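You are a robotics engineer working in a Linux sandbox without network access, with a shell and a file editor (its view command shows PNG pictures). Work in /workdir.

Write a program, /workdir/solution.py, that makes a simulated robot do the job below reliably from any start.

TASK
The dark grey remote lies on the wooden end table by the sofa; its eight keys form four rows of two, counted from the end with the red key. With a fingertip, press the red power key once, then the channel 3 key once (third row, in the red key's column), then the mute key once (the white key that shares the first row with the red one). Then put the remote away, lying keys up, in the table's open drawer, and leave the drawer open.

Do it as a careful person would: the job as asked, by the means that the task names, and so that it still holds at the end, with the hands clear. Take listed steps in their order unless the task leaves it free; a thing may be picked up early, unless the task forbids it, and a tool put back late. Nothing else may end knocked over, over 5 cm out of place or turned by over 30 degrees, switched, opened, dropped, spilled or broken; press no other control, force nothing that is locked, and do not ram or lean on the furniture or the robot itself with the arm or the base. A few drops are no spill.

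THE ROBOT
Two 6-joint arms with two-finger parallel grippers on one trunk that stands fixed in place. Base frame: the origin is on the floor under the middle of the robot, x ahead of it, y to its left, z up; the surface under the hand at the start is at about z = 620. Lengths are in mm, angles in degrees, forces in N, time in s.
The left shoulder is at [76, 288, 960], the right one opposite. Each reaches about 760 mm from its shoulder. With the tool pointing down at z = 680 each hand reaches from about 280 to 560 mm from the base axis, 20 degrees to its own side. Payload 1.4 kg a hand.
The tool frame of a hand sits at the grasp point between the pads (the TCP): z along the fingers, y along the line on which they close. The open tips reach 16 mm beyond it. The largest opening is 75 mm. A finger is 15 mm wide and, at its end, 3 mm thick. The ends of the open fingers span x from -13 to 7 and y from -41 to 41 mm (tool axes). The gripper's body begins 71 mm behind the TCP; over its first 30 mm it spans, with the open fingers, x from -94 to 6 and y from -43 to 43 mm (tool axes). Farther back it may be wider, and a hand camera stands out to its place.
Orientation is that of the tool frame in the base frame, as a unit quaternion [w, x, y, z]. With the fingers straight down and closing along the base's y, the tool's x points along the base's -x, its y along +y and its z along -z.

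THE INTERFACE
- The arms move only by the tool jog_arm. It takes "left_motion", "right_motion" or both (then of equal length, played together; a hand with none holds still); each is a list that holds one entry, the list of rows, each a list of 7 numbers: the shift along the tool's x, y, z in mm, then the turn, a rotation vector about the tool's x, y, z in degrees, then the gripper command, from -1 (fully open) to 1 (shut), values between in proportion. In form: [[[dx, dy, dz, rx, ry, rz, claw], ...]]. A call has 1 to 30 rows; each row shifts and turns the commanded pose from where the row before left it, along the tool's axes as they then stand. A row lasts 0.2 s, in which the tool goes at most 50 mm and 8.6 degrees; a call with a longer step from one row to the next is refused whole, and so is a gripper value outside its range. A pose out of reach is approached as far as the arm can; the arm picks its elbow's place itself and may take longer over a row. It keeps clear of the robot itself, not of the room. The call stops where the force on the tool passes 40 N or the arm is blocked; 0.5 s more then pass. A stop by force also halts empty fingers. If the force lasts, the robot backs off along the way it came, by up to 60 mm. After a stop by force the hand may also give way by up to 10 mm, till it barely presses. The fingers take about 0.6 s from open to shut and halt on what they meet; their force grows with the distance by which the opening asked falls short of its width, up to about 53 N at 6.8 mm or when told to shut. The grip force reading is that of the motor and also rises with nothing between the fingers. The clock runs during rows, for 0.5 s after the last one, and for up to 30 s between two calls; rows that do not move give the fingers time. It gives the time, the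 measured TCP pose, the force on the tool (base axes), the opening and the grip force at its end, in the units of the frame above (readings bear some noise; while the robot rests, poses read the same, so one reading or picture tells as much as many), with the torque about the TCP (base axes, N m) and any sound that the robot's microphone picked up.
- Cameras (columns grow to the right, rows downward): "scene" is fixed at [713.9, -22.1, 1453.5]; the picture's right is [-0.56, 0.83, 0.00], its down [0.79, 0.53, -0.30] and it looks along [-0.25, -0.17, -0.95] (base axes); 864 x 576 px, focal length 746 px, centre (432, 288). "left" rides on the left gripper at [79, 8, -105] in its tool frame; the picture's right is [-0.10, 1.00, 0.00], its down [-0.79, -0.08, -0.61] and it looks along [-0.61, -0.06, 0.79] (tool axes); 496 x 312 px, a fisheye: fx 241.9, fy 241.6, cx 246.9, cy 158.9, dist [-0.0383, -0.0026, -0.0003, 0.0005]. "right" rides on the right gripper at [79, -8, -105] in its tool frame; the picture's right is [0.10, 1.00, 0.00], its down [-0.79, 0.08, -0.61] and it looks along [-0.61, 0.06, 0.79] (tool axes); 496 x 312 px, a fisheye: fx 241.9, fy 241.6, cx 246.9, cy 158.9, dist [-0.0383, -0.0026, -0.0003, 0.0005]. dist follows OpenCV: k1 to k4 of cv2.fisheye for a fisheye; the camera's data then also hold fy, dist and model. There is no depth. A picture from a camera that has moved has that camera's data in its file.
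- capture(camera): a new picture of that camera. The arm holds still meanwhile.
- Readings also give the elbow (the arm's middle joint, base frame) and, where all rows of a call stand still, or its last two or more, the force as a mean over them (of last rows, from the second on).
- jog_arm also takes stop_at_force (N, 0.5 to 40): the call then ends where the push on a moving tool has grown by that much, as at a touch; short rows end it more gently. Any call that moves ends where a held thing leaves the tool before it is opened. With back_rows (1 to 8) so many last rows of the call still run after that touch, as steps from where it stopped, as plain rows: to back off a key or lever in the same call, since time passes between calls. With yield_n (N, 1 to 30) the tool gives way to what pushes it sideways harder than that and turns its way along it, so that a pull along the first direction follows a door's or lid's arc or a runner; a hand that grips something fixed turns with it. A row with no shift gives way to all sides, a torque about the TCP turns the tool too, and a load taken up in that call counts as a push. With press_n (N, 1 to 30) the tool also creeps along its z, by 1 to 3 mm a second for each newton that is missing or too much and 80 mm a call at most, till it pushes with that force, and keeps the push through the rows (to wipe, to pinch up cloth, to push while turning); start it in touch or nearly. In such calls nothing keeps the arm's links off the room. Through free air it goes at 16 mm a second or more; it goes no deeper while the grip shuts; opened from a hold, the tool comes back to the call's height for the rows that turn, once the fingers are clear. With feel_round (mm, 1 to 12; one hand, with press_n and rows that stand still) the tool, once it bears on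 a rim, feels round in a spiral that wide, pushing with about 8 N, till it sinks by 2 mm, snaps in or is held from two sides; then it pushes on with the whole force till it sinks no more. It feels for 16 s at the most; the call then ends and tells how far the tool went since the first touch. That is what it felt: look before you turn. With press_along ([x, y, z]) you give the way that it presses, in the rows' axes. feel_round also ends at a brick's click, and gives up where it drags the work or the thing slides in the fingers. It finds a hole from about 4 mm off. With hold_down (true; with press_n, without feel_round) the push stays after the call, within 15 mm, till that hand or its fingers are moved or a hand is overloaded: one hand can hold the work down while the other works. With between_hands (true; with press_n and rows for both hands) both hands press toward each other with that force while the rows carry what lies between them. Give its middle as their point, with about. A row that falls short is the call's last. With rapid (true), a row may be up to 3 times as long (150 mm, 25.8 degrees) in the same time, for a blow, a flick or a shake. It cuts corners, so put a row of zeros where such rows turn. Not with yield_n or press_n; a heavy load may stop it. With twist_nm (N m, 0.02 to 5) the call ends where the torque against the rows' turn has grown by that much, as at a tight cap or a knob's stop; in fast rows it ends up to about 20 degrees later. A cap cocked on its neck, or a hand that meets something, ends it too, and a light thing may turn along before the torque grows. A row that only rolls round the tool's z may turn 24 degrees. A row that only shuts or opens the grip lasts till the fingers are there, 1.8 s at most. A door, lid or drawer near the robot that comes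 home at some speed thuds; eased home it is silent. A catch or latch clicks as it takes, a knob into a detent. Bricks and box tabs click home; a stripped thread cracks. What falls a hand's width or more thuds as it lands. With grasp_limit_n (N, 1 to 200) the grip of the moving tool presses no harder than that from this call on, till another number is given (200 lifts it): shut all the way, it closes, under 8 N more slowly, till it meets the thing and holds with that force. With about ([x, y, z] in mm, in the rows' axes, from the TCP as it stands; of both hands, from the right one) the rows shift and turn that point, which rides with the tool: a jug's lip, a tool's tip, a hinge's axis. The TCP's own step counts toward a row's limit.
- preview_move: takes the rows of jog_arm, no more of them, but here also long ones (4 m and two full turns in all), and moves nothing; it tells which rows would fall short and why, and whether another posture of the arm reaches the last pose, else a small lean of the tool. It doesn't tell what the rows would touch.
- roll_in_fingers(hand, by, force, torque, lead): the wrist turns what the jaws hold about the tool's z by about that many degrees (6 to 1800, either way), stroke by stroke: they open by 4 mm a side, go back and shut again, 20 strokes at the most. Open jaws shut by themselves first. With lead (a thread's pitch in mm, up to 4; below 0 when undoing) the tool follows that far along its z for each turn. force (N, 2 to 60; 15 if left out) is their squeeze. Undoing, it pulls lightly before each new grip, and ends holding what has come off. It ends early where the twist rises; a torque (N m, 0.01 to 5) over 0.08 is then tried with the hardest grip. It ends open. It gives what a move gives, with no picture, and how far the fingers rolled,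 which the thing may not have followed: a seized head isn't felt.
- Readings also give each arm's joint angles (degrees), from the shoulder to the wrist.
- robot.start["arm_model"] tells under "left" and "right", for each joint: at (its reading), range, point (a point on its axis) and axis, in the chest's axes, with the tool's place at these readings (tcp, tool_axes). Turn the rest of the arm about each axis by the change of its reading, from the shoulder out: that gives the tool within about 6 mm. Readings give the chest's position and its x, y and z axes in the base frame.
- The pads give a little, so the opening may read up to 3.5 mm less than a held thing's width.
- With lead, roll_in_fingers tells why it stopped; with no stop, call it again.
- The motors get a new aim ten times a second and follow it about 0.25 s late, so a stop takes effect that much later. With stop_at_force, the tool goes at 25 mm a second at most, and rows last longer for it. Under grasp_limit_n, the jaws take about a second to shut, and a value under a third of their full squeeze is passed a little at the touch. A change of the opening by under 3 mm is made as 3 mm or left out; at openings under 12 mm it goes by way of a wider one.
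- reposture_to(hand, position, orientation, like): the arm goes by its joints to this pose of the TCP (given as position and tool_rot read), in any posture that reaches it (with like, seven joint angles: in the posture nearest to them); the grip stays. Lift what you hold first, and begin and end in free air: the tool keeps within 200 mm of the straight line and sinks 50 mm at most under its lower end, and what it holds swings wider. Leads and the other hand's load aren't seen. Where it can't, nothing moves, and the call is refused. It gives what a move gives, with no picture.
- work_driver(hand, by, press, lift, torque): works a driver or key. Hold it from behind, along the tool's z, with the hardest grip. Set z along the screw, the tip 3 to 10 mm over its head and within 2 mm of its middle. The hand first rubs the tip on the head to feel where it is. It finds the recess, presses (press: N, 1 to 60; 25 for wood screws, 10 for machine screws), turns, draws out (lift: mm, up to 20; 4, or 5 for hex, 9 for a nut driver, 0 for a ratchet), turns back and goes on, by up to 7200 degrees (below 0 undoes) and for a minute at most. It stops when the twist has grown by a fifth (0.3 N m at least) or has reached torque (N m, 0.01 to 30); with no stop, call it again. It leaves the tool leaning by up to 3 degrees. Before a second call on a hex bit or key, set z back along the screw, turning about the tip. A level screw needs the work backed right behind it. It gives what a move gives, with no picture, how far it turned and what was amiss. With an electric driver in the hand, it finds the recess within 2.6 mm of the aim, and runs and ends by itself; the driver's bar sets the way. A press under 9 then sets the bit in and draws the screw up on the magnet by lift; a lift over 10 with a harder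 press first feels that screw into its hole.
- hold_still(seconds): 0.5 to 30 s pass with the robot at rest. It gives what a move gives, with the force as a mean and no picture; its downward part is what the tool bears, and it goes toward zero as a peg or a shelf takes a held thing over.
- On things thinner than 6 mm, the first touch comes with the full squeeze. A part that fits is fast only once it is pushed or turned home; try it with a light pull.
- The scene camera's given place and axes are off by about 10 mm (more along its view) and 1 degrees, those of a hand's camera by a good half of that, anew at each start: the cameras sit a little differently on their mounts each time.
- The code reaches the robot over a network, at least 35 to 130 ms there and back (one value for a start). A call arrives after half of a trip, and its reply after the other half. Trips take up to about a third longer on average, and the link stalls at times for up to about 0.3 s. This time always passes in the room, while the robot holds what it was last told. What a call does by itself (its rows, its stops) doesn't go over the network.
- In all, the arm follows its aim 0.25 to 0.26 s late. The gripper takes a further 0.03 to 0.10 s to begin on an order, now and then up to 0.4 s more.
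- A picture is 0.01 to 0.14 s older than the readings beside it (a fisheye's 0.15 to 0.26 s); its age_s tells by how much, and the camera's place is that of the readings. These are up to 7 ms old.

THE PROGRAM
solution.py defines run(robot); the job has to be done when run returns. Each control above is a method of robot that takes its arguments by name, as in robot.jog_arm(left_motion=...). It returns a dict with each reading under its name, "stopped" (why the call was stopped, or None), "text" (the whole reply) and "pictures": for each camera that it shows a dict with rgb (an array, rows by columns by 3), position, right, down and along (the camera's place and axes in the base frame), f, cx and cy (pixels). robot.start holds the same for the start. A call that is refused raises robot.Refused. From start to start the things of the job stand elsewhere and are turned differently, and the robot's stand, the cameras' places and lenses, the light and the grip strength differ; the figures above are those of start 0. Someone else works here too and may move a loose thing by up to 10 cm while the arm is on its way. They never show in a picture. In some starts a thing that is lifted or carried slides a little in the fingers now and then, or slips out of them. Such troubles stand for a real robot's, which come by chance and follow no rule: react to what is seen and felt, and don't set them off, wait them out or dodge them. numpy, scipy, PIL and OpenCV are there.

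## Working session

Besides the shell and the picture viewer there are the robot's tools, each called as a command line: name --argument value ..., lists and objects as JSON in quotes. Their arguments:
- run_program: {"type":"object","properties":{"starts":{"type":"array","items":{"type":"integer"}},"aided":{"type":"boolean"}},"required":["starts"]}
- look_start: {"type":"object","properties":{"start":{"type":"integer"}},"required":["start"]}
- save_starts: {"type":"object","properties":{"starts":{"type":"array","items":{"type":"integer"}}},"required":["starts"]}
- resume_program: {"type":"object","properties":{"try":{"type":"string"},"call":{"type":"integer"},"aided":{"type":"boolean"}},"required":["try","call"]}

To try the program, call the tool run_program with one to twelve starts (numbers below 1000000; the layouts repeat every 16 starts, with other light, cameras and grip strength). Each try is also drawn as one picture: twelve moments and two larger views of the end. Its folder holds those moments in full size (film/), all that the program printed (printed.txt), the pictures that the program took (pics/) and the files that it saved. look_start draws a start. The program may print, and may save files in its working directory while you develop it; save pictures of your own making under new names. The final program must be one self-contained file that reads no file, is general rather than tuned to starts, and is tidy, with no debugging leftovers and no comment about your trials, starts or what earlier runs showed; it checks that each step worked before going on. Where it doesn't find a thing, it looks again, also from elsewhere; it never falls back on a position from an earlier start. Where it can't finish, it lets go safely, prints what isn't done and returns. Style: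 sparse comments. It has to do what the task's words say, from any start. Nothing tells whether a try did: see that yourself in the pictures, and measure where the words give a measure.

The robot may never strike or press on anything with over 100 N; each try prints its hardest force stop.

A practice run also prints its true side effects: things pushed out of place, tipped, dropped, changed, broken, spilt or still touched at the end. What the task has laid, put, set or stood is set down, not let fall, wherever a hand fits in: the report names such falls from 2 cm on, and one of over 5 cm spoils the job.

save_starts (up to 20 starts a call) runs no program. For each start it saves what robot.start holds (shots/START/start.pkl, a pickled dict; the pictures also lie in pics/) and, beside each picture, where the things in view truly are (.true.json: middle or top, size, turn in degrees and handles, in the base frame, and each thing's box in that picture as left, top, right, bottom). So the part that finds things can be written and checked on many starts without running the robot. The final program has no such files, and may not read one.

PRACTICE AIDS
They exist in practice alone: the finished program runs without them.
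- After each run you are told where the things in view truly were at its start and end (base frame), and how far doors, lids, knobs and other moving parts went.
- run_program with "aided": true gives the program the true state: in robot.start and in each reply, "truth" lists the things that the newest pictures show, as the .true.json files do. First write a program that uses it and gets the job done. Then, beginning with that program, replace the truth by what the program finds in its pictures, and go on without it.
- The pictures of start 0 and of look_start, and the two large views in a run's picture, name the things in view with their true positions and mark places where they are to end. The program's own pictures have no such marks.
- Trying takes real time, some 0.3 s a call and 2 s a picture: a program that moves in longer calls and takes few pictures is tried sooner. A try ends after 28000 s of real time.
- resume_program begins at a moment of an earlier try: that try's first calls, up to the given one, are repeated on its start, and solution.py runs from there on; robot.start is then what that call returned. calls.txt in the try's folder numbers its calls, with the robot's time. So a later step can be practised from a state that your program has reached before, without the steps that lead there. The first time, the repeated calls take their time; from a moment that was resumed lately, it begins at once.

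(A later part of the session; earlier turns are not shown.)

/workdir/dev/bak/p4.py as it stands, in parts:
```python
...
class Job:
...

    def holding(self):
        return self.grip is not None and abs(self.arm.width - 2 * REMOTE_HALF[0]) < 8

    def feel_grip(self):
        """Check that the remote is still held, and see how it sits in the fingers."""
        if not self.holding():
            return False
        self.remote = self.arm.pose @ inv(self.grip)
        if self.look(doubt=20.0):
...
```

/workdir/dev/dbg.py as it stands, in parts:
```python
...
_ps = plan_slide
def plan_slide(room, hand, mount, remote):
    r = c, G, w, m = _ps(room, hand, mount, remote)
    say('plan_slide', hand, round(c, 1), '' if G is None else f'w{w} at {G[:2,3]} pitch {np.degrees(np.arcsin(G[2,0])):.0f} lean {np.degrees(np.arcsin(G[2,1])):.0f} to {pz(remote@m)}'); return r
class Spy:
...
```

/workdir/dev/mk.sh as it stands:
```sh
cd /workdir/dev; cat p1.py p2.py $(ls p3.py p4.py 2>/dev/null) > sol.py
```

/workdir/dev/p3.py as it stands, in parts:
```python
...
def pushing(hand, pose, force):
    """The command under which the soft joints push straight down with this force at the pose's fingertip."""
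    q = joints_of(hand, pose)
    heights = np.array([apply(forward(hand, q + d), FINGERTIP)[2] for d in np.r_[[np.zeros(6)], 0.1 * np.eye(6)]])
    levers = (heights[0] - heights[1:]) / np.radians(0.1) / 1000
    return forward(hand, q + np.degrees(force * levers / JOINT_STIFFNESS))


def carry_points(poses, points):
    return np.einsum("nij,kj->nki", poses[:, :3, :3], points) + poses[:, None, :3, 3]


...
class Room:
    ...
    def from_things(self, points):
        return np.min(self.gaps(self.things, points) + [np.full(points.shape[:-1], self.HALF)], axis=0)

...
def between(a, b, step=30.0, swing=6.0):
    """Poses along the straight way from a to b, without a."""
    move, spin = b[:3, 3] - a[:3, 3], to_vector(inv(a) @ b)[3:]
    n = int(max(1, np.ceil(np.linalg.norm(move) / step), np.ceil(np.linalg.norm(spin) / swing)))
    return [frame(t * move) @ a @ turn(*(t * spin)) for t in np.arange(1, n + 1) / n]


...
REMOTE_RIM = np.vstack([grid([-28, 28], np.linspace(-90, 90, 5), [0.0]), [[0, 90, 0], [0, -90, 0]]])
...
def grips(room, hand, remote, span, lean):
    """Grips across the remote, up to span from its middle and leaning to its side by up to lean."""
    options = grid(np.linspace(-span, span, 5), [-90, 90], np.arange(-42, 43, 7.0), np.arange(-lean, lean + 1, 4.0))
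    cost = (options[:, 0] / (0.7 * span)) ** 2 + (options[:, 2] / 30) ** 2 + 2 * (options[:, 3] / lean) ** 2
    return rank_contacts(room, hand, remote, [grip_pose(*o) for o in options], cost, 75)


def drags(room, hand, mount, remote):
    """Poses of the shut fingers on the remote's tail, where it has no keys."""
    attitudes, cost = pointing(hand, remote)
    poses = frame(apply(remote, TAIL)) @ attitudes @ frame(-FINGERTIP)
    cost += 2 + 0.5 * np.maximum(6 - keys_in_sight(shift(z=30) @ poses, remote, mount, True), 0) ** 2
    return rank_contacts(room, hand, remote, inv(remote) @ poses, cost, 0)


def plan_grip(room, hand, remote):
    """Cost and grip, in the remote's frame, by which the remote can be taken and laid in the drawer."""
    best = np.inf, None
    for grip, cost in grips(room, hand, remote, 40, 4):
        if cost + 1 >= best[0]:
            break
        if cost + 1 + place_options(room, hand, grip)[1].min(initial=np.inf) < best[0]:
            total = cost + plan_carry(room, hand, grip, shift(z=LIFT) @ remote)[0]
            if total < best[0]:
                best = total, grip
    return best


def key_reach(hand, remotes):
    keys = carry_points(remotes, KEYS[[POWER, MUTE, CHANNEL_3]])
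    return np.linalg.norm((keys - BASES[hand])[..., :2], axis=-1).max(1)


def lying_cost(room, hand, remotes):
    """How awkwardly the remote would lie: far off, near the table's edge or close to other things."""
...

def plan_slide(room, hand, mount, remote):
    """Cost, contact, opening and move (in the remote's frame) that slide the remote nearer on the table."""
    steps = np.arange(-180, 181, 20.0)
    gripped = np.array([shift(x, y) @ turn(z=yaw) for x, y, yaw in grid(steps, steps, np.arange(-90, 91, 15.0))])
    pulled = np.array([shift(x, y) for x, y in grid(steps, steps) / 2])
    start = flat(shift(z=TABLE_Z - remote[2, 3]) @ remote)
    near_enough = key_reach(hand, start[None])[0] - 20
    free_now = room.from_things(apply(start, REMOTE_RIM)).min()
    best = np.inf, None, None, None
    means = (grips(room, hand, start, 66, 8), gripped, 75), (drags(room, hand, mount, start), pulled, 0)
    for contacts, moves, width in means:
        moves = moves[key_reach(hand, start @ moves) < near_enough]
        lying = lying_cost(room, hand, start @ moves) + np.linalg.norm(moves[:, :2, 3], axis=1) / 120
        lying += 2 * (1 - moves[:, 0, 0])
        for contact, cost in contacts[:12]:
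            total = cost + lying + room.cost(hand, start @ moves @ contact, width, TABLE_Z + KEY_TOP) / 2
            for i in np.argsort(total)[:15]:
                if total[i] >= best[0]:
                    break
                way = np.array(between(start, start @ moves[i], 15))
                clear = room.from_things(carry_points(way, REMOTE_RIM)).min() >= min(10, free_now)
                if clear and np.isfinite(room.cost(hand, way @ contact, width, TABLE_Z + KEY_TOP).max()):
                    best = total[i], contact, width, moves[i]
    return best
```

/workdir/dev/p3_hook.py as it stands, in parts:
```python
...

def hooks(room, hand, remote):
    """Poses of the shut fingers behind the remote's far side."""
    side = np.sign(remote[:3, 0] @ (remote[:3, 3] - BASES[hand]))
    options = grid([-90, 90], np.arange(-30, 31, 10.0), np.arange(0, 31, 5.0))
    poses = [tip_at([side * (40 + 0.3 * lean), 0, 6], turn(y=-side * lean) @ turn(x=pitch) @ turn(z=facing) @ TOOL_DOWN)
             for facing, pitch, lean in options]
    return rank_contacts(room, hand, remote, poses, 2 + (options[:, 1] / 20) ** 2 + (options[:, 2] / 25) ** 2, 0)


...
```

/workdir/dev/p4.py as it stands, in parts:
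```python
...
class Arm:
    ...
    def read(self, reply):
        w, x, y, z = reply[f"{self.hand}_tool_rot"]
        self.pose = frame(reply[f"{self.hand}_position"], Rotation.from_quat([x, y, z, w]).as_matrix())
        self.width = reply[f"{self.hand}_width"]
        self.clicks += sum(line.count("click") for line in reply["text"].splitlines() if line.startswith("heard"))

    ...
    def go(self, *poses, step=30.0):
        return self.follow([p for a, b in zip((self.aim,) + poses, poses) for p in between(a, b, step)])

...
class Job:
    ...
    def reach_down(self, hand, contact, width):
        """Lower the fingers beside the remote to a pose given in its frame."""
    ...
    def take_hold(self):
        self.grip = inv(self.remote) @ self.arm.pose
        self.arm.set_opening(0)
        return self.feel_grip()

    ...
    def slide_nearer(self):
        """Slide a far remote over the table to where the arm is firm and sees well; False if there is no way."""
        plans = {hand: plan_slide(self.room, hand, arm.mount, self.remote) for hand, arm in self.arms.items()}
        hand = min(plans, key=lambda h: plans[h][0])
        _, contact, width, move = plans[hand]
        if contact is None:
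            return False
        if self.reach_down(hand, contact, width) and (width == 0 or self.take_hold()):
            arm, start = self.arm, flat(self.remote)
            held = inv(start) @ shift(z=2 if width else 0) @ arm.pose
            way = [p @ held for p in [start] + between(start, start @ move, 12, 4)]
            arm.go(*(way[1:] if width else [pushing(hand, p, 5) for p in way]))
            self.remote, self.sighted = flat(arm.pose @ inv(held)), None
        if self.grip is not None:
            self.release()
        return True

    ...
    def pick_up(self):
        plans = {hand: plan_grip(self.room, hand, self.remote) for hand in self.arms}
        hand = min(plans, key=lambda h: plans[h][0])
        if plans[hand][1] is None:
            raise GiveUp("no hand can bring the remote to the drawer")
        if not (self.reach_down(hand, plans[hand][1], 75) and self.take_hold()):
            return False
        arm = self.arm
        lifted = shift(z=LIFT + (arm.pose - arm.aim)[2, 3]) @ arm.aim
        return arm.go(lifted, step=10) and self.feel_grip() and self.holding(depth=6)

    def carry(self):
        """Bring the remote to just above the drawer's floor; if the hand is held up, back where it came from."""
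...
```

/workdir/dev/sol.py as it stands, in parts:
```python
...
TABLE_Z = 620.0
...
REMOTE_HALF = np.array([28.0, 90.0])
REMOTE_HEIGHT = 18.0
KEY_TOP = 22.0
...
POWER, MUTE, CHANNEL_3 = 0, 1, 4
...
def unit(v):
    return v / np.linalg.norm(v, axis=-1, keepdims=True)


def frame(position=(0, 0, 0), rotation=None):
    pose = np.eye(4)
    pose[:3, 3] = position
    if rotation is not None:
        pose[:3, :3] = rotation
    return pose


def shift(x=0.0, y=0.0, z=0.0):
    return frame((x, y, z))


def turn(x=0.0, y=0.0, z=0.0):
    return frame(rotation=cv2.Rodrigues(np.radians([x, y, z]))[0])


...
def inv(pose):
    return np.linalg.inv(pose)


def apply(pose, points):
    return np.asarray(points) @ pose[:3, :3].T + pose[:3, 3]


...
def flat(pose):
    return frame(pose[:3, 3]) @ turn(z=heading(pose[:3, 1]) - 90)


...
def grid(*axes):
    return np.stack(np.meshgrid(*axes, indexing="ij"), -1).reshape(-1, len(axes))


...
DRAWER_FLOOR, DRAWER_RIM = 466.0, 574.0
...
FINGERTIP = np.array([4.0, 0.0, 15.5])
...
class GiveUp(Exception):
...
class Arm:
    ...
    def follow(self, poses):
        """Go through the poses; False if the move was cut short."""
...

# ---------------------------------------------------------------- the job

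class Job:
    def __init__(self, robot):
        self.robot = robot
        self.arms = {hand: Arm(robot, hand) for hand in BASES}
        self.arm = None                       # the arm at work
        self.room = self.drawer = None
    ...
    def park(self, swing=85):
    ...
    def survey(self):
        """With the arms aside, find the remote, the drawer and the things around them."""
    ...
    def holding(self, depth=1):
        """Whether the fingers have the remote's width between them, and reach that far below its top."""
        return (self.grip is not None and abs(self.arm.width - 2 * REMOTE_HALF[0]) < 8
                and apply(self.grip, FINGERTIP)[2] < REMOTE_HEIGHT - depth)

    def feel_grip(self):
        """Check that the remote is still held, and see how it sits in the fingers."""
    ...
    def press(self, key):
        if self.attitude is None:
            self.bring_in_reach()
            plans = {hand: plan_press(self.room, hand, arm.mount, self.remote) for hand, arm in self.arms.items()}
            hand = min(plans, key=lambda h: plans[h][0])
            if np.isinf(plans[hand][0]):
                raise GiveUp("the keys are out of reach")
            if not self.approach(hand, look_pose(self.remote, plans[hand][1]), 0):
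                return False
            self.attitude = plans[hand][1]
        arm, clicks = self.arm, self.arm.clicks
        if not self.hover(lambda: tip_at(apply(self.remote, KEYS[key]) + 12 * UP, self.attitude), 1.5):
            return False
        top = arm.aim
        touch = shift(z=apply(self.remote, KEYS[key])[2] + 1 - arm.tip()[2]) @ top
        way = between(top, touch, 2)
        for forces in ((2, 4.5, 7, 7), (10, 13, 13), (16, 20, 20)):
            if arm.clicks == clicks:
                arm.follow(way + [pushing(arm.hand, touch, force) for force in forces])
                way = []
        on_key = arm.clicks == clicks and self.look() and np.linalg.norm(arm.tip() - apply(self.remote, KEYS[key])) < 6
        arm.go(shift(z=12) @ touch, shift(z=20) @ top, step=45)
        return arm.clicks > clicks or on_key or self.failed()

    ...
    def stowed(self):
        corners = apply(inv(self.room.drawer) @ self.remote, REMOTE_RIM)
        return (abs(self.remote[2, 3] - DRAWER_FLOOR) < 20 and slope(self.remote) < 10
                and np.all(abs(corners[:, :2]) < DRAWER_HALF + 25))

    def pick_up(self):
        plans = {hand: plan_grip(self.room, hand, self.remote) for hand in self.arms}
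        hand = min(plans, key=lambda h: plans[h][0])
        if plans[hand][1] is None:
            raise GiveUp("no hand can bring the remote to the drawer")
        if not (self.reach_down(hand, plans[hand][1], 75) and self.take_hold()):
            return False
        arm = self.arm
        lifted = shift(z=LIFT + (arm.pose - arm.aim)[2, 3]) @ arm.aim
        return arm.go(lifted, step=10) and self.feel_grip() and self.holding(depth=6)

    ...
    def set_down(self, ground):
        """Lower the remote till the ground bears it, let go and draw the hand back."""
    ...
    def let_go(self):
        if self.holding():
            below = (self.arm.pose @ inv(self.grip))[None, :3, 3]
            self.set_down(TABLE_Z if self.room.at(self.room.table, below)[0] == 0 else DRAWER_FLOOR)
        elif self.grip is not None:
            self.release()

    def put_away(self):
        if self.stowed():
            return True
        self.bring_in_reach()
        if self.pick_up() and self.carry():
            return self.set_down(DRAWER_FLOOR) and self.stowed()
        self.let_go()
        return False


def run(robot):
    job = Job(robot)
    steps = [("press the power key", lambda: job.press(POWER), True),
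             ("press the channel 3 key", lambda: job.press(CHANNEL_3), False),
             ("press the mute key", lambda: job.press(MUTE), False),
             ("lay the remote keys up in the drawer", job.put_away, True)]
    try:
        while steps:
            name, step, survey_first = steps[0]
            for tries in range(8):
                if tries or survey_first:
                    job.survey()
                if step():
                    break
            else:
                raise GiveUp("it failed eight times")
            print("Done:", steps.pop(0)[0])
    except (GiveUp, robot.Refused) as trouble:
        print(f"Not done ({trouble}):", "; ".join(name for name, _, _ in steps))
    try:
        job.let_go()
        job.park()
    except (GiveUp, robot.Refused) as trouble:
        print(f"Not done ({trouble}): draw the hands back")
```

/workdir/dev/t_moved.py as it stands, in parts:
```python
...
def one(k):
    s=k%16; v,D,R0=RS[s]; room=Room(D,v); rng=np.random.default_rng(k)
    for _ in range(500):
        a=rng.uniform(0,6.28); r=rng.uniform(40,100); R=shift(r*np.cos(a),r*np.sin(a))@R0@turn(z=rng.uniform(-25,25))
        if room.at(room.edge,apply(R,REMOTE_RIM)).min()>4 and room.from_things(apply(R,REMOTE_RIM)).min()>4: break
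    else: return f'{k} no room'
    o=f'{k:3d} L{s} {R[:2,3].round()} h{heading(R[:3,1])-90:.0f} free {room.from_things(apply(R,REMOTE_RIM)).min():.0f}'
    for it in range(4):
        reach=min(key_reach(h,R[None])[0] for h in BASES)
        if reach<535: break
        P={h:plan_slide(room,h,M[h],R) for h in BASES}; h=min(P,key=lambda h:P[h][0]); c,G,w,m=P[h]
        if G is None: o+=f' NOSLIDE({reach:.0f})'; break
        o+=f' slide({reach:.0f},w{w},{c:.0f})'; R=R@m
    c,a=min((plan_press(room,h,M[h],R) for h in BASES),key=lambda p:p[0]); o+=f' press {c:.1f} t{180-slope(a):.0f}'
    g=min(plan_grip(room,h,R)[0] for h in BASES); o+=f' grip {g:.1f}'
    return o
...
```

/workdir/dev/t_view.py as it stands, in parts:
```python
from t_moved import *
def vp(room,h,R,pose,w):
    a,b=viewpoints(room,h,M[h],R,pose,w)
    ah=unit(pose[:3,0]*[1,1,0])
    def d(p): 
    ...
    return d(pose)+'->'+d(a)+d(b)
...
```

```bash
cd /workdir/dev && python3 - <<'EOF'
p3=open('p3.py').read(); hook=open('p3_hook.py').read()
hooks=hook[hook.index('def hooks('):hook.index('def plan_grip(')]
p3=p3.replace('def drags(',hooks+'def drags(')
p3=p3.replace("cost += 2 + 0.5 * np.maximum(6 - keys_in_sight","cost += 10 + 0.5 * np.maximum(6 - keys_in_sight")
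old=p3[p3.index('def plan_slide('):]
new='''def plan_slide(room, hand, mount, remote):
    """Cost and means of sliding the remote nearer: contact and move in its frame, opening, downward push."""
    steps = np.arange(-180, 181, 20.0)
    gripped = np.array([shift(x, y) @ turn(z=yaw) for x, y, yaw in grid(steps, steps, np.arange(-90, 91, 15.0))])
    hooked = np.array([shift(x, x * skew) for x, skew in grid(np.arange(-100, 101, 10.0), [-0.3, 0, 0.3])])
    dragged = np.array([shift(x, y) for x, y in grid(steps, steps) / 2])
    start = flat(shift(z=TABLE_Z - remote[2, 3]) @ remote)
    near_enough = key_reach(hand, start[None])[0] - 20
    free_now = room.from_things(apply(start, REMOTE_RIM)).min()
    best = np.inf, None
    for contacts, moves, width, push in ((grips(room, hand, start, 66, 8), gripped, 75, 0),
                                         (hooks(room, hand, start), hooked, 0, 0),
                                         (drags(room, hand, mount, start), dragged, 0, 5)):
        moves = moves[key_reach(hand, start @ moves) < near_enough]
        lying = lying_cost(room, hand, start @ moves) + np.linalg.norm(moves[:, :2, 3], axis=1) / 120
        lying += 2 * (1 - moves[:, 0, 0])
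        for contact, cost in contacts[:12]:
            total = cost + lying + room.cost(hand, start @ moves @ contact, width, TABLE_Z + KEY_TOP) / 2
            for i in np.argsort(total)[:15]:
                if total[i] >= best[0]:
                    break
                way = np.array(between(start, start @ moves[i], 15))
                clear = room.from_things(carry_points(way, REMOTE_RIM)).min() >= min(10, free_now)
                if clear and np.isfinite(room.cost(hand, way @ contact, width, TABLE_Z + KEY_TOP).max()):
                    best = total[i], (contact, moves[i], width, push)
    return best
'''
p3=p3.replace(old,new)
open('p3.py','w').write(p3)
p4=open('p4.py').read()
old=p4[p4.index("        _, contact, width, move = plans[hand]"):p4.index("            self.remote, self.sighted = flat(arm.pose @ inv(held)), None")]
new='''        if plans[hand][1] is None:
            return False
        contact, move, width, push = plans[hand][1]
        if self.reach_down(hand, contact, width) and (width == 0 or self.take_hold()):
            arm, start = self.arm, flat(self.remote)
            slack = frame(unit(move[:3, 3]) * (0 if width else 10))
            held = inv(start) @ shift(z=0 if push else 2) @ arm.pose
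            arm.go(*[pushing(hand, p @ held, push) for p in [start] + between(start, start @ slack @ move, 12, 4)])
'''
p4=p4.replace(old,new)
open('p4.py','w').write(p4)
d=open('dbg.py').read()
d=d.replace("r = c, G, w, m = _ps(room, hand, mount, remote)","r = _ps(room, hand, mount, remote); c = r[0]; G, m, w, f = r[1] or (None,) * 4").replace("f'w{w} at","f'w{w} f{f} at")
open('dbg.py','w').write(d)
for f in ('t_moved.py','t_view.py'):
    t=open(f).read().replace("c,G,w,m=P[h]","c=P[h][0]; G,m,w,f=P[h][1] or (None,)*4").replace("w{w},","w{w}f{f},").replace("S{w}'","S{w}f{f}'")
    open(f,'w').write(t)
EOF
sh dev.sh; python3 t_view.py | grep " S" | cut -c1-110; python3 t_moved.py 192 > moved2.txt; grep -E "inf|NOSLIDE|no room" moved2.txt; grep -c f5 moved2.txt; head -20 ../runs/021_start2/calls.txt | cut -c1-250; grep -n -i "left the tool\|click" ../runs/021_start2/calls.txt | cut -c1-250; ls ../runs/021_start2
```

```text
 0 S75f0(0,0|888|c3)->(20,35|888|c0)(20,0|888|c0) P(0,0|788|c0)->(0,0|788|c0)(0,35|887|c0) G1(0,0|866|c0)->(40
 2 S75f0(0,0|888|c0)->(0,0|888|c0)(40,0|888|c0) P(0,0|887|c0)->(0,0|887|c0)(20,35|888|c0) G0(0,0|876|c0)->(20,
 3 S0f0(0,0|788|c0)->(0,0|788|c0)(0,35|888|c0) S75f0(0,0|865|c0)->(40,0|888|c0)(60,35|888|c0) P(0,0|788|c0)->(
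 6 S75f0(0,0|888|c0)->(0,0|888|c0)(0,35|888|c0) P(0,0|676|c0)->(0,0|676|c0)(0,35|776|c0) G4(0,0|888|c0)->(0,0|
 7 S75f0(0,0|888|c0)->(0,0|888|c0)(40,0|888|c0) P(0,0|787|c0)->(0,0|787|c0)(0,35|887|c0) G0(0,0|886|c0)->(20,0
 8 S75f0(0,0|888|c0)->(0,0|888|c0)(40,0|888|c0) P(0,0|788|c0)->(0,0|788|c0)(20,35|888|c0) G0(0,0|887|c0)->(0,0
13 S75f0(0,0|888|c0)->(0,0|888|c0)(40,0|888|c0) P(0,0|787|c0)->(0,0|787|c0)(0,35|887|c0) G0(0,0|887|c0)->(0,0|
 35 L3 [ 650. -156.] h0 free 32 slide(638,w0f5,38) NOSLIDE(558) press 1.1 t20 grip 5.9
 67 L3 [ 652. -169.] h1 free 24 slide(636,w0f5,41) NOSLIDE(561) press 1.3 t20 grip 6.0
103 L7 [ 648. -234.] h-164 free 14 NOSLIDE(619) press inf t0 grip inf
115 L3 [ 624. -177.] h6 free 4 slide(601,w0f5,41) NOSLIDE(550) press 1.0 t20 grip 8.4
25
1 4.7 s jog_arm
2 10.2 s jog_arm
3 10.2 s capture
4 17.4 s jog_arm
5 20.6 s jog_arm
6 21.8 s jog_arm
7 21.8 s capture
8 23.4 s jog_arm
9 23.4 s capture
10 25.2 s jog_arm
11 25.3 s capture
12 27.0 s jog_arm
13 27.1 s capture
14 28.8 s jog_arm
15 28.8 s capture
16 30.6 s jog_arm
17 30.7 s capture
18 32.8 s jog_arm
19 32.8 s capture
20 35.9 s jog_arm
calls.txt
film
film.png
jogs.pkl
log.pkl
out.txt
pics
printed.txt
solution.py
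```

```bash
cd /workdir/dev && python3 - <<'EOF'
p4=open('p4.py').read()
p4=p4.replace("                arm.follow(way + [pushing(arm.hand, touch, force) for force in forces])\n","                arm.go(*way, *[pushing(arm.hand, touch, force) for force in forces])\n")
p4=p4.replace('''            return self.set_down(DRAWER_FLOOR) and self.stowed()
        self.let_go()
''','''            return self.set_down(DRAWER_FLOOR) and self.stowed()
        if self.grip is not None and not self.holding(FIRM_DEPTH):
            print("The remote slipped from the fingers.")
        self.let_go()
''')
p4=p4.replace("self.holding(depth=6)","self.holding(FIRM_DEPTH)")
old=p4[p4.index('def run(robot):'):]
new='''def run(robot):
    job = Job(robot)
    steps = [("press the power key", lambda: job.press(POWER), True),
             ("press the channel 3 key", lambda: job.press(CHANNEL_3), False),
             ("press the mute key", lambda: job.press(MUTE), False),
             ("lay the remote keys up in the drawer", job.put_away, True)]
    try:
        while steps:
            name, step, survey_first = steps[0]
            for tries in range(ATTEMPTS):
                if tries:
                    print("Looking again in order to", name)
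                if tries or survey_first:
                    job.survey()
                if step():
                    break
            else:
                raise GiveUp(f"it failed {ATTEMPTS} times")
            print("Done:", steps.pop(0)[0])
    except Exception as trouble:  # whatever it is, the hands must still let go and clear
        print(f"Not done ({trouble}):", "; ".join(name for name, _, _ in steps))
    try:
        job.let_go()
        job.park()
    except (GiveUp, robot.Refused) as trouble:
        print(f"Not done ({trouble}): draw the hands back")
    clicks = sum(arm.clicks for arm in job.arms.values())
    if not steps and clicks != 3:
        print(f"Note: {clicks} clicks were heard for the three key presses.")
'''
p4=p4.replace(old,new)
p4=p4.replace('''# ---------------------------------------------------------------- the job

''','''# ---------------------------------------------------------------- the job

ATTEMPTS = 8
FIRM_DEPTH = 6.0


''')
open('p4.py','w').write(p4)
EOF
sh mk.sh; awk 'length>120{print FILENAME": "FNR": "length}' sol.py; python3 - <<'EOF'
import ast,collections
src=open('/workdir/dev/sol.py').read(); t=ast.parse(src)
loads=collections.Counter()
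for n in ast.walk(t):
    if isinstance(n,ast.Name) and isinstance(n.ctx,ast.Load): loads[n.id]+=1
    if isinstance(n,ast.Attribute) and isinstance(n.ctx,ast.Load): loads[n.attr]+=1
for n in ast.walk(t):
    if isinstance(n,(ast.FunctionDef,ast.ClassDef)) and not loads[n.name]: print('unused def',n.name)
    if isinstance(n,ast.Attribute) and isinstance(n.ctx,ast.Store) and not loads[n.attr]: print('unused attr',n.attr)
    if isinstance(n,ast.Name) and isinstance(n.ctx,ast.Store) and not loads[n.id]: print('unused name',n.id,n.lineno)
    if isinstance(n,ast.FunctionDef):
        used={m.id for m in ast.walk(n) if isinstance(m,ast.Name) and isinstance(m.ctx,ast.Load)}
        for a in n.args.args:
            if a.arg not in used and a.arg!='self': print('unused arg',n.name,a.arg)
        for m in ast.walk(n):
            if isinstance(m,ast.Name) and isinstance(m.ctx,ast.Store) and m.id not in used and m.id!='_': print('unused local',n.name,m.id)
print(len(src.splitlines()),'lines'); 
EOF
grep -n -i "open(\|pickle\|truth\|debug\|start [0-9]" sol.py; sed -n '/^class Job/,$p' sol.py
```

```text
unused def run
unused def __init__
unused def __init__
unused def __init__
unused def __init__
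unused name _ 245
unused name _ 348
unused name _ 932
unused name _ 1024
unused name _ 1098
unused name _ 157
unused name _ 223
unused name _ 223
unused name _ 1077
unused name _ 375
unused name _ 1144
unused name _ 1144
1152 lines
class Job:
    def __init__(self, robot):
        self.robot = robot
        self.arms = {hand: Arm(robot, hand) for hand in BASES}
        self.arm = None                       # the arm at work
        self.room = self.drawer = None
        self.remote = self.planned = None     # where it is taken to lie now, and was for the plan
        self.surveyed = self.sighted = None   # as last seen by the scene camera and by a hand's
        self.attitude = self.grip = None
        self.offsets, self.failures = [], []

    def failed(self):
        """Note that the tool's pose didn't serve, so that the next plan differs."""
        self.failures.append(self.arm.aim)
        return False

    # -- looking

    def park(self, swing=85):
        if self.arm:
            self.arm.go(shift(z=35) @ self.arm.aim)
            self.arm.go(*plan_route(self.room, self.arm.hand, self.arm.aim)[::-1], step=45)
            self.arm = self.attitude = None
        for hand, arm in self.arms.items():
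            aside = folded(hand, swing * np.sign(BASES[hand][1]))
            if gap(arm.aim, aside)[0] > 30 and not arm.swing(folded(hand, joints_of(hand, arm.aim)[0]), aside):
                raise GiveUp(f"the {hand} arm met something on its way aside")

    def search_by_hand(self):
        for hand, swing in itertools.product(BASES, (0, -35, 35)):
            arm = self.arms[hand]
            arm.swing(folded(hand, swing), forward(hand, [swing, 25, 85, 65, 0, 0]))
            view = arm.view()
            found = find_remote(view, frame(view.aim_point(TABLE_Z)), 350)
            self.park()
            if found:
                return grounded(view, found[0]) @ flat(found[0])
        raise GiveUp("the remote isn't to be seen lying keys up")

    def survey(self):
        """With the arms aside, find the remote, the drawer and the things around them."""
        for swing in (85, 105, 95):
            self.park(swing)
            view = View(self.robot.capture(camera="scene")["pictures"]["scene"])
            found = find_remote(view, frame(view.aim_point(TABLE_Z)), 500, doubt=1.0)
            if found:
                correction = grounded(view, found[0])
                self.surveyed, view.pose = correction @ flat(found[0]), correction @ view.pose
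            elif swing == 95:
                self.surveyed, self.sighted = inv(self.offset()) @ self.search_by_hand(), None
            else:
                continue
            if self.drawer is None:
                self.drawer = find_drawer(view, self.surveyed)
            if self.drawer is not None:
                self.room = Room(self.drawer, view, self.failures)
                self.align()
                self.remote, self.sighted = self.offset() @ self.surveyed, None
                return
        raise GiveUp("the open drawer isn't to be seen")

    def offset(self):
        return shift(*np.median(self.offsets, axis=0)) if self.offsets else frame()

    def align(self):
        """Correct the scene camera's view of the room by where a hand's camera has seen the remote."""
        if self.sighted is not None and np.all(np.less(gap(flat(self.sighted), self.surveyed), (50, 7))):
            self.offsets.append((self.sighted - self.surveyed)[:2, 3])
        self.room.drawer = self.offset() @ self.drawer

    def look(self, doubt=3.0):
        """Update the remote's pose from the hand's camera; False if it isn't seen."""
        view = self.arm.view()
        found = find_remote(view, self.remote, 120, doubt, self.remote) or find_remote(view, flat(self.remote), 260)
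        self.sighted = found[0] if found else None
        if found:
            self.remote = found[0]
        return bool(found)

    def in_place(self, reach=20):
        return np.all(np.less(gap(flat(self.remote), flat(self.planned)), (reach, 10)))

    def approach(self, hand, pose, width):
        """Bring a hand near the remote; False if that doesn't lie where it was seen."""
        arm = self.arm = self.arms[hand]
        self.planned = self.remote
        first, second = viewpoints(self.room, hand, arm.mount, self.remote, pose, width)
        way = plan_route(self.room, hand, first)
        if not (arm.swing(way[0]) and arm.go(*way[1:], step=45)):
            return self.failed()
        for _ in range(3):
            if not arm.calibrated:
                arm.calibrate()
        arm.set_opening(width)
        if not (self.look() or arm.go(second) and self.look()):
            return self.failed()
        if not self.in_place(28):
            return False
        self.align()
        self.planned = self.remote
        return True

    def hover(self, target, tolerance):
        """Bring the tool from above to a pose that depends on the remote's, correcting by sight."""
        arm = self.arm
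        for tries, height in enumerate([18] + [0] * 9):
            goal = arm.aim_for(shift(z=height) @ target())
            over = shift(z=18) @ goal
            way = between(arm.aim, shift(z=max(over[2, 3] - arm.aim[2, 3], 0)) @ arm.aim)
            way += between(way[-1], over) + between(over, goal, 7)
            if not (arm.follow(way) and self.look()):
                break
            if not self.in_place():
                return False
            miss = apply(target(), FINGERTIP) - arm.tip()
            if not height and np.hypot(*miss[:2]) < tolerance * (1 + tries / 9) and abs(miss[2]) < 6:
                return True
        return self.failed()

    # -- taking hold

    def reach_down(self, hand, contact, width):
        """Lower the fingers beside the remote to a pose given in its frame."""
        if not (self.approach(hand, shift(z=75) @ self.remote @ contact, width)
                and self.hover(lambda: shift(z=30) @ self.remote @ contact, 2.0)):
            return False
        arm = self.arm
        for tries in range(4):
            height = (arm.pose - self.remote @ contact)[2, 3]
            if height < 1.5 * tries:
                return True
            if tries and height > 10 or not arm.go(shift(z=-height) @ arm.aim, step=5):
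                break
            if self.look() and not self.in_place():
                return False
        return self.failed()

    def take_hold(self):
        self.grip = inv(self.remote) @ self.arm.pose
        self.arm.set_opening(0)
        return self.feel_grip()

    def holding(self, depth=1):
        """Whether the fingers have the remote's width between them, and reach that far below its top."""
        return (self.grip is not None and abs(self.arm.width - 2 * REMOTE_HALF[0]) < 8
                and apply(self.grip, FINGERTIP)[2] < REMOTE_HEIGHT - depth)

    def feel_grip(self):
        """Check that the remote is still held, and see how it sits in the fingers."""
        if not self.holding():
            return False
        self.remote = self.arm.pose @ inv(self.grip)
        if self.look(doubt=20.0):
            self.grip = inv(self.remote) @ self.arm.pose
        return self.holding()

    def release(self):
        arm, self.grip = self.arm, None
        arm.set_opening(75)
        arm.go(shift(z=45) @ arm.aim, step=10)
        seen = self.look()
        arm.go(shift(z=max(TABLE_Z + 50 - arm.tip()[2], 0)) @ arm.aim, step=20)
        return seen

    def slide_nearer(self):
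        """Slide a far remote over the table to where the arm is firm and sees well; False if there is no way."""
        plans = {hand: plan_slide(self.room, hand, arm.mount, self.remote) for hand, arm in self.arms.items()}
        hand = min(plans, key=lambda h: plans[h][0])
        if plans[hand][1] is None:
            return False
        contact, move, width, push = plans[hand][1]
        if self.reach_down(hand, contact, width) and (width == 0 or self.take_hold()):
            arm, start = self.arm, flat(self.remote)
            slack = frame(unit(move[:3, 3]) * (0 if width else 10))
            held = inv(start) @ shift(z=0 if push else 2) @ arm.pose
            arm.go(*[pushing(hand, p @ held, push) for p in [start] + between(start, start @ slack @ move, 12, 4)])
            self.remote, self.sighted = flat(arm.pose @ inv(held)), None
        if self.grip is not None:
            self.release()
        return True

    def bring_in_reach(self):
        for _ in range(4):
            near = min(key_reach(hand, self.remote[None])[0] for hand in self.arms) < EASY_REACH
            if near or self.remote[2, 3] < DRAWER_RIM or not self.slide_nearer():
                return
            self.survey()

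    # -- pressing

    def press(self, key):
        if self.attitude is None:
            self.bring_in_reach()
            plans = {hand: plan_press(self.room, hand, arm.mount, self.remote) for hand, arm in self.arms.items()}
            hand = min(plans, key=lambda h: plans[h][0])
            if np.isinf(plans[hand][0]):
                raise GiveUp("the keys are out of reach")
            if not self.approach(hand, look_pose(self.remote, plans[hand][1]), 0):
                return False
            self.attitude = plans[hand][1]
        arm, clicks = self.arm, self.arm.clicks
        if not self.hover(lambda: tip_at(apply(self.remote, KEYS[key]) + 12 * UP, self.attitude), 1.5):
            return False
        top = arm.aim
        touch = shift(z=apply(self.remote, KEYS[key])[2] + 1 - arm.tip()[2]) @ top
        way = between(top, touch, 2)
        for forces in ((2, 4.5, 7, 7), (10, 13, 13), (16, 20, 20)):
            if arm.clicks == clicks:
                arm.go(*way, *[pushing(arm.hand, touch, force) for force in forces])
                way = []
        on_key = arm.clicks == clicks and self.look() and np.linalg.norm(arm.tip() - apply(self.remote, KEYS[key])) < 6
        arm.go(shift(z=12) @ touch, shift(z=20) @ top, step=45)
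        return arm.clicks > clicks or on_key or self.failed()

    # -- putting away

    def stowed(self):
        corners = apply(inv(self.room.drawer) @ self.remote, REMOTE_RIM)
        return (abs(self.remote[2, 3] - DRAWER_FLOOR) < 20 and slope(self.remote) < 10
                and np.all(abs(corners[:, :2]) < DRAWER_HALF + 25))

    def pick_up(self):
        plans = {hand: plan_grip(self.room, hand, self.remote) for hand in self.arms}
        hand = min(plans, key=lambda h: plans[h][0])
        if plans[hand][1] is None:
            raise GiveUp("no hand can bring the remote to the drawer")
        if not (self.reach_down(hand, plans[hand][1], 75) and self.take_hold()):
            return False
        arm = self.arm
        lifted = shift(z=LIFT + (arm.pose - arm.aim)[2, 3]) @ arm.aim
        return arm.go(lifted, step=10) and self.feel_grip() and self.holding(FIRM_DEPTH)

    def carry(self):
        """Bring the remote to just above the drawer's floor; if the hand is held up, back where it came from."""
        arm = self.arm
        _, way, spot = plan_carry(self.room, arm.hand, self.grip, self.remote)
        if way is None:
            return self.failed()
        for stage, slack in ((way, 30), ([way[-1], shift(z=85) @ spot], 30), ([shift(z=25) @ spot], 12)):
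            poses = [p @ self.grip for p in stage]
            arrived = arm.go(*map(arm.aim_for, poses), step=20) and arm.pose[2, 3] < poses[-1][2, 3] + slack
            if not self.feel_grip():
                return False
            if not arrived:
                self.failed()
                nearest = np.linalg.norm((way - self.remote)[:, :2, 3], axis=1).argmin()
                arm.go(*(way[nearest::-1] @ self.grip))
                return False
        return True

    def set_down(self, ground):
        """Lower the remote till the ground bears it, let go and draw the hand back."""
        arm = self.arm
        height = (arm.pose @ inv(self.grip))[2, 3] - ground
        arm.go(shift(z=-max(height - 3, 0)) @ arm.aim, step=6)
        trail = (arm.pose - arm.aim)[2, 3]
        for _ in range(12):
            if not (self.holding() and arm.go(shift(z=-4) @ arm.aim)) or (arm.pose - arm.aim)[2, 3] > trail + 6:
                break
        self.remote = arm.pose @ inv(self.grip)
        arm.go(shift(z=5) @ arm.aim)
        return self.release()

    def let_go(self):
        if self.holding():
            below = (self.arm.pose @ inv(self.grip))[None, :3, 3]
            self.set_down(TABLE_Z if self.room.at(self.room.table, below)[0] == 0 else DRAWER_FLOOR)
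        elif self.grip is not None:
            self.release()

    def put_away(self):
        if self.stowed():
            return True
        self.bring_in_reach()
        if self.pick_up() and self.carry():
            return self.set_down(DRAWER_FLOOR) and self.stowed()
        if self.grip is not None and not self.holding(FIRM_DEPTH):
            print("The remote slipped from the fingers.")
        self.let_go()
        return False


def run(robot):
    job = Job(robot)
    steps = [("press the power key", lambda: job.press(POWER), True),
             ("press the channel 3 key", lambda: job.press(CHANNEL_3), False),
             ("press the mute key", lambda: job.press(MUTE), False),
             ("lay the remote keys up in the drawer", job.put_away, True)]
    try:
        while steps:
            name, step, survey_first = steps[0]
            for tries in range(ATTEMPTS):
                if tries:
                    print("Looking again in order to", name)
                if tries or survey_first:
                    job.survey()
                if step():
                    break
            else:
                raise GiveUp(f"it failed {ATTEMPTS} times")
            print("Done:", steps.pop(0)[0])
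    except Exception as trouble:  # whatever it is, the hands must still let go and clear
        print(f"Not done ({trouble}):", "; ".join(name for name, _, _ in steps))
    try:
        job.let_go()
        job.park()
    except (GiveUp, robot.Refused) as trouble:
        print(f"Not done ({trouble}): draw the hands back")
    clicks = sum(arm.clicks for arm in job.arms.values())
    if not steps and clicks != 3:
        print(f"Note: {clicks} clicks were heard for the three key presses.")
```

```bash
cd /workdir/dev && python3 - <<'EOF'
p4=open('p4.py').read()
old=p4[p4.index("    def holding(self, depth=1):"):p4.index("    def feel_grip(self):")]
new='''    def holding(self):
        return self.grip is not None and abs(self.arm.width - 2 * REMOTE_HALF[0]) < 8

    def holding_by(self, depth):
        """Whether the remote is held with the fingertips at least this far below its top."""
        return self.holding() and apply(self.grip, FINGERTIP)[2] < REMOTE_HEIGHT - depth

'''
p4=p4.replace(old,new).replace("self.holding(FIRM_DEPTH)","self.holding_by(FIRM_DEPTH)")
p4=p4.replace('''            self.grip = inv(self.remote) @ self.arm.pose
        return self.holding()
''','''            self.grip = inv(self.remote) @ self.arm.pose
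        return True
''')
p4=p4.replace("if not (self.holding() and arm.go(shift(z=-4)","if not (self.holding_by(1) and arm.go(shift(z=-4)")
p4=p4.replace('"""Lower the fingers beside the remote to a pose given in its frame."""','"""Lower the fingers to a pose given in the remote\'s frame."""')
open('p4.py','w').write(p4)
EOF
sh mk.sh; awk 'length>120{print FILENAME": "FNR": "length}' sol.py; cp sol.py ../solution.py; python3 -c "import ast;ast.parse(open('/workdir/solution.py').read())"; md5sum ../solution.py; grep -n "#" ../solution.py | grep -v "# ---" | cut -c1-150
```

```text
ccb7d46526bdb2bde7883e4689cde0e8  ../solution.py
9:# Lengths in mm, angles in degrees, poses as 4x4 matrices.
13:# Remote frame: origin under its middle, y toward the red key, z up.
127:# Outline of the +y finger of a shut hand in tool axes: (from, to, samples).
329:# Drawer frame: origin on the room's floor under the middle of the opening, x pointing out of the table.
333:# Edges as (z, from, to, weight, sign of the step in redness along x; 0 for any step).
385:# Joints: base, shoulder, elbow, wrist pitch, wrist yaw, roll. The elbow is kept well short of straight.
388:JOINT_STIFFNESS = np.array([80, 80, 80, 40, 10, 10])  # N m per radian
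846:        self.arm = None                       # the arm at work
848:        self.remote = self.planned = None     # where it is taken to lie now, and was for the plan
849:        self.surveyed = self.sighted = None   # as last seen by the scene camera and by a hand's
858:    # -- looking
961:    # -- taking hold
1032:    # -- pressing
1058:    # -- putting away
1145:    except Exception as trouble:  # whatever it is, the hands must still let go and clear
```

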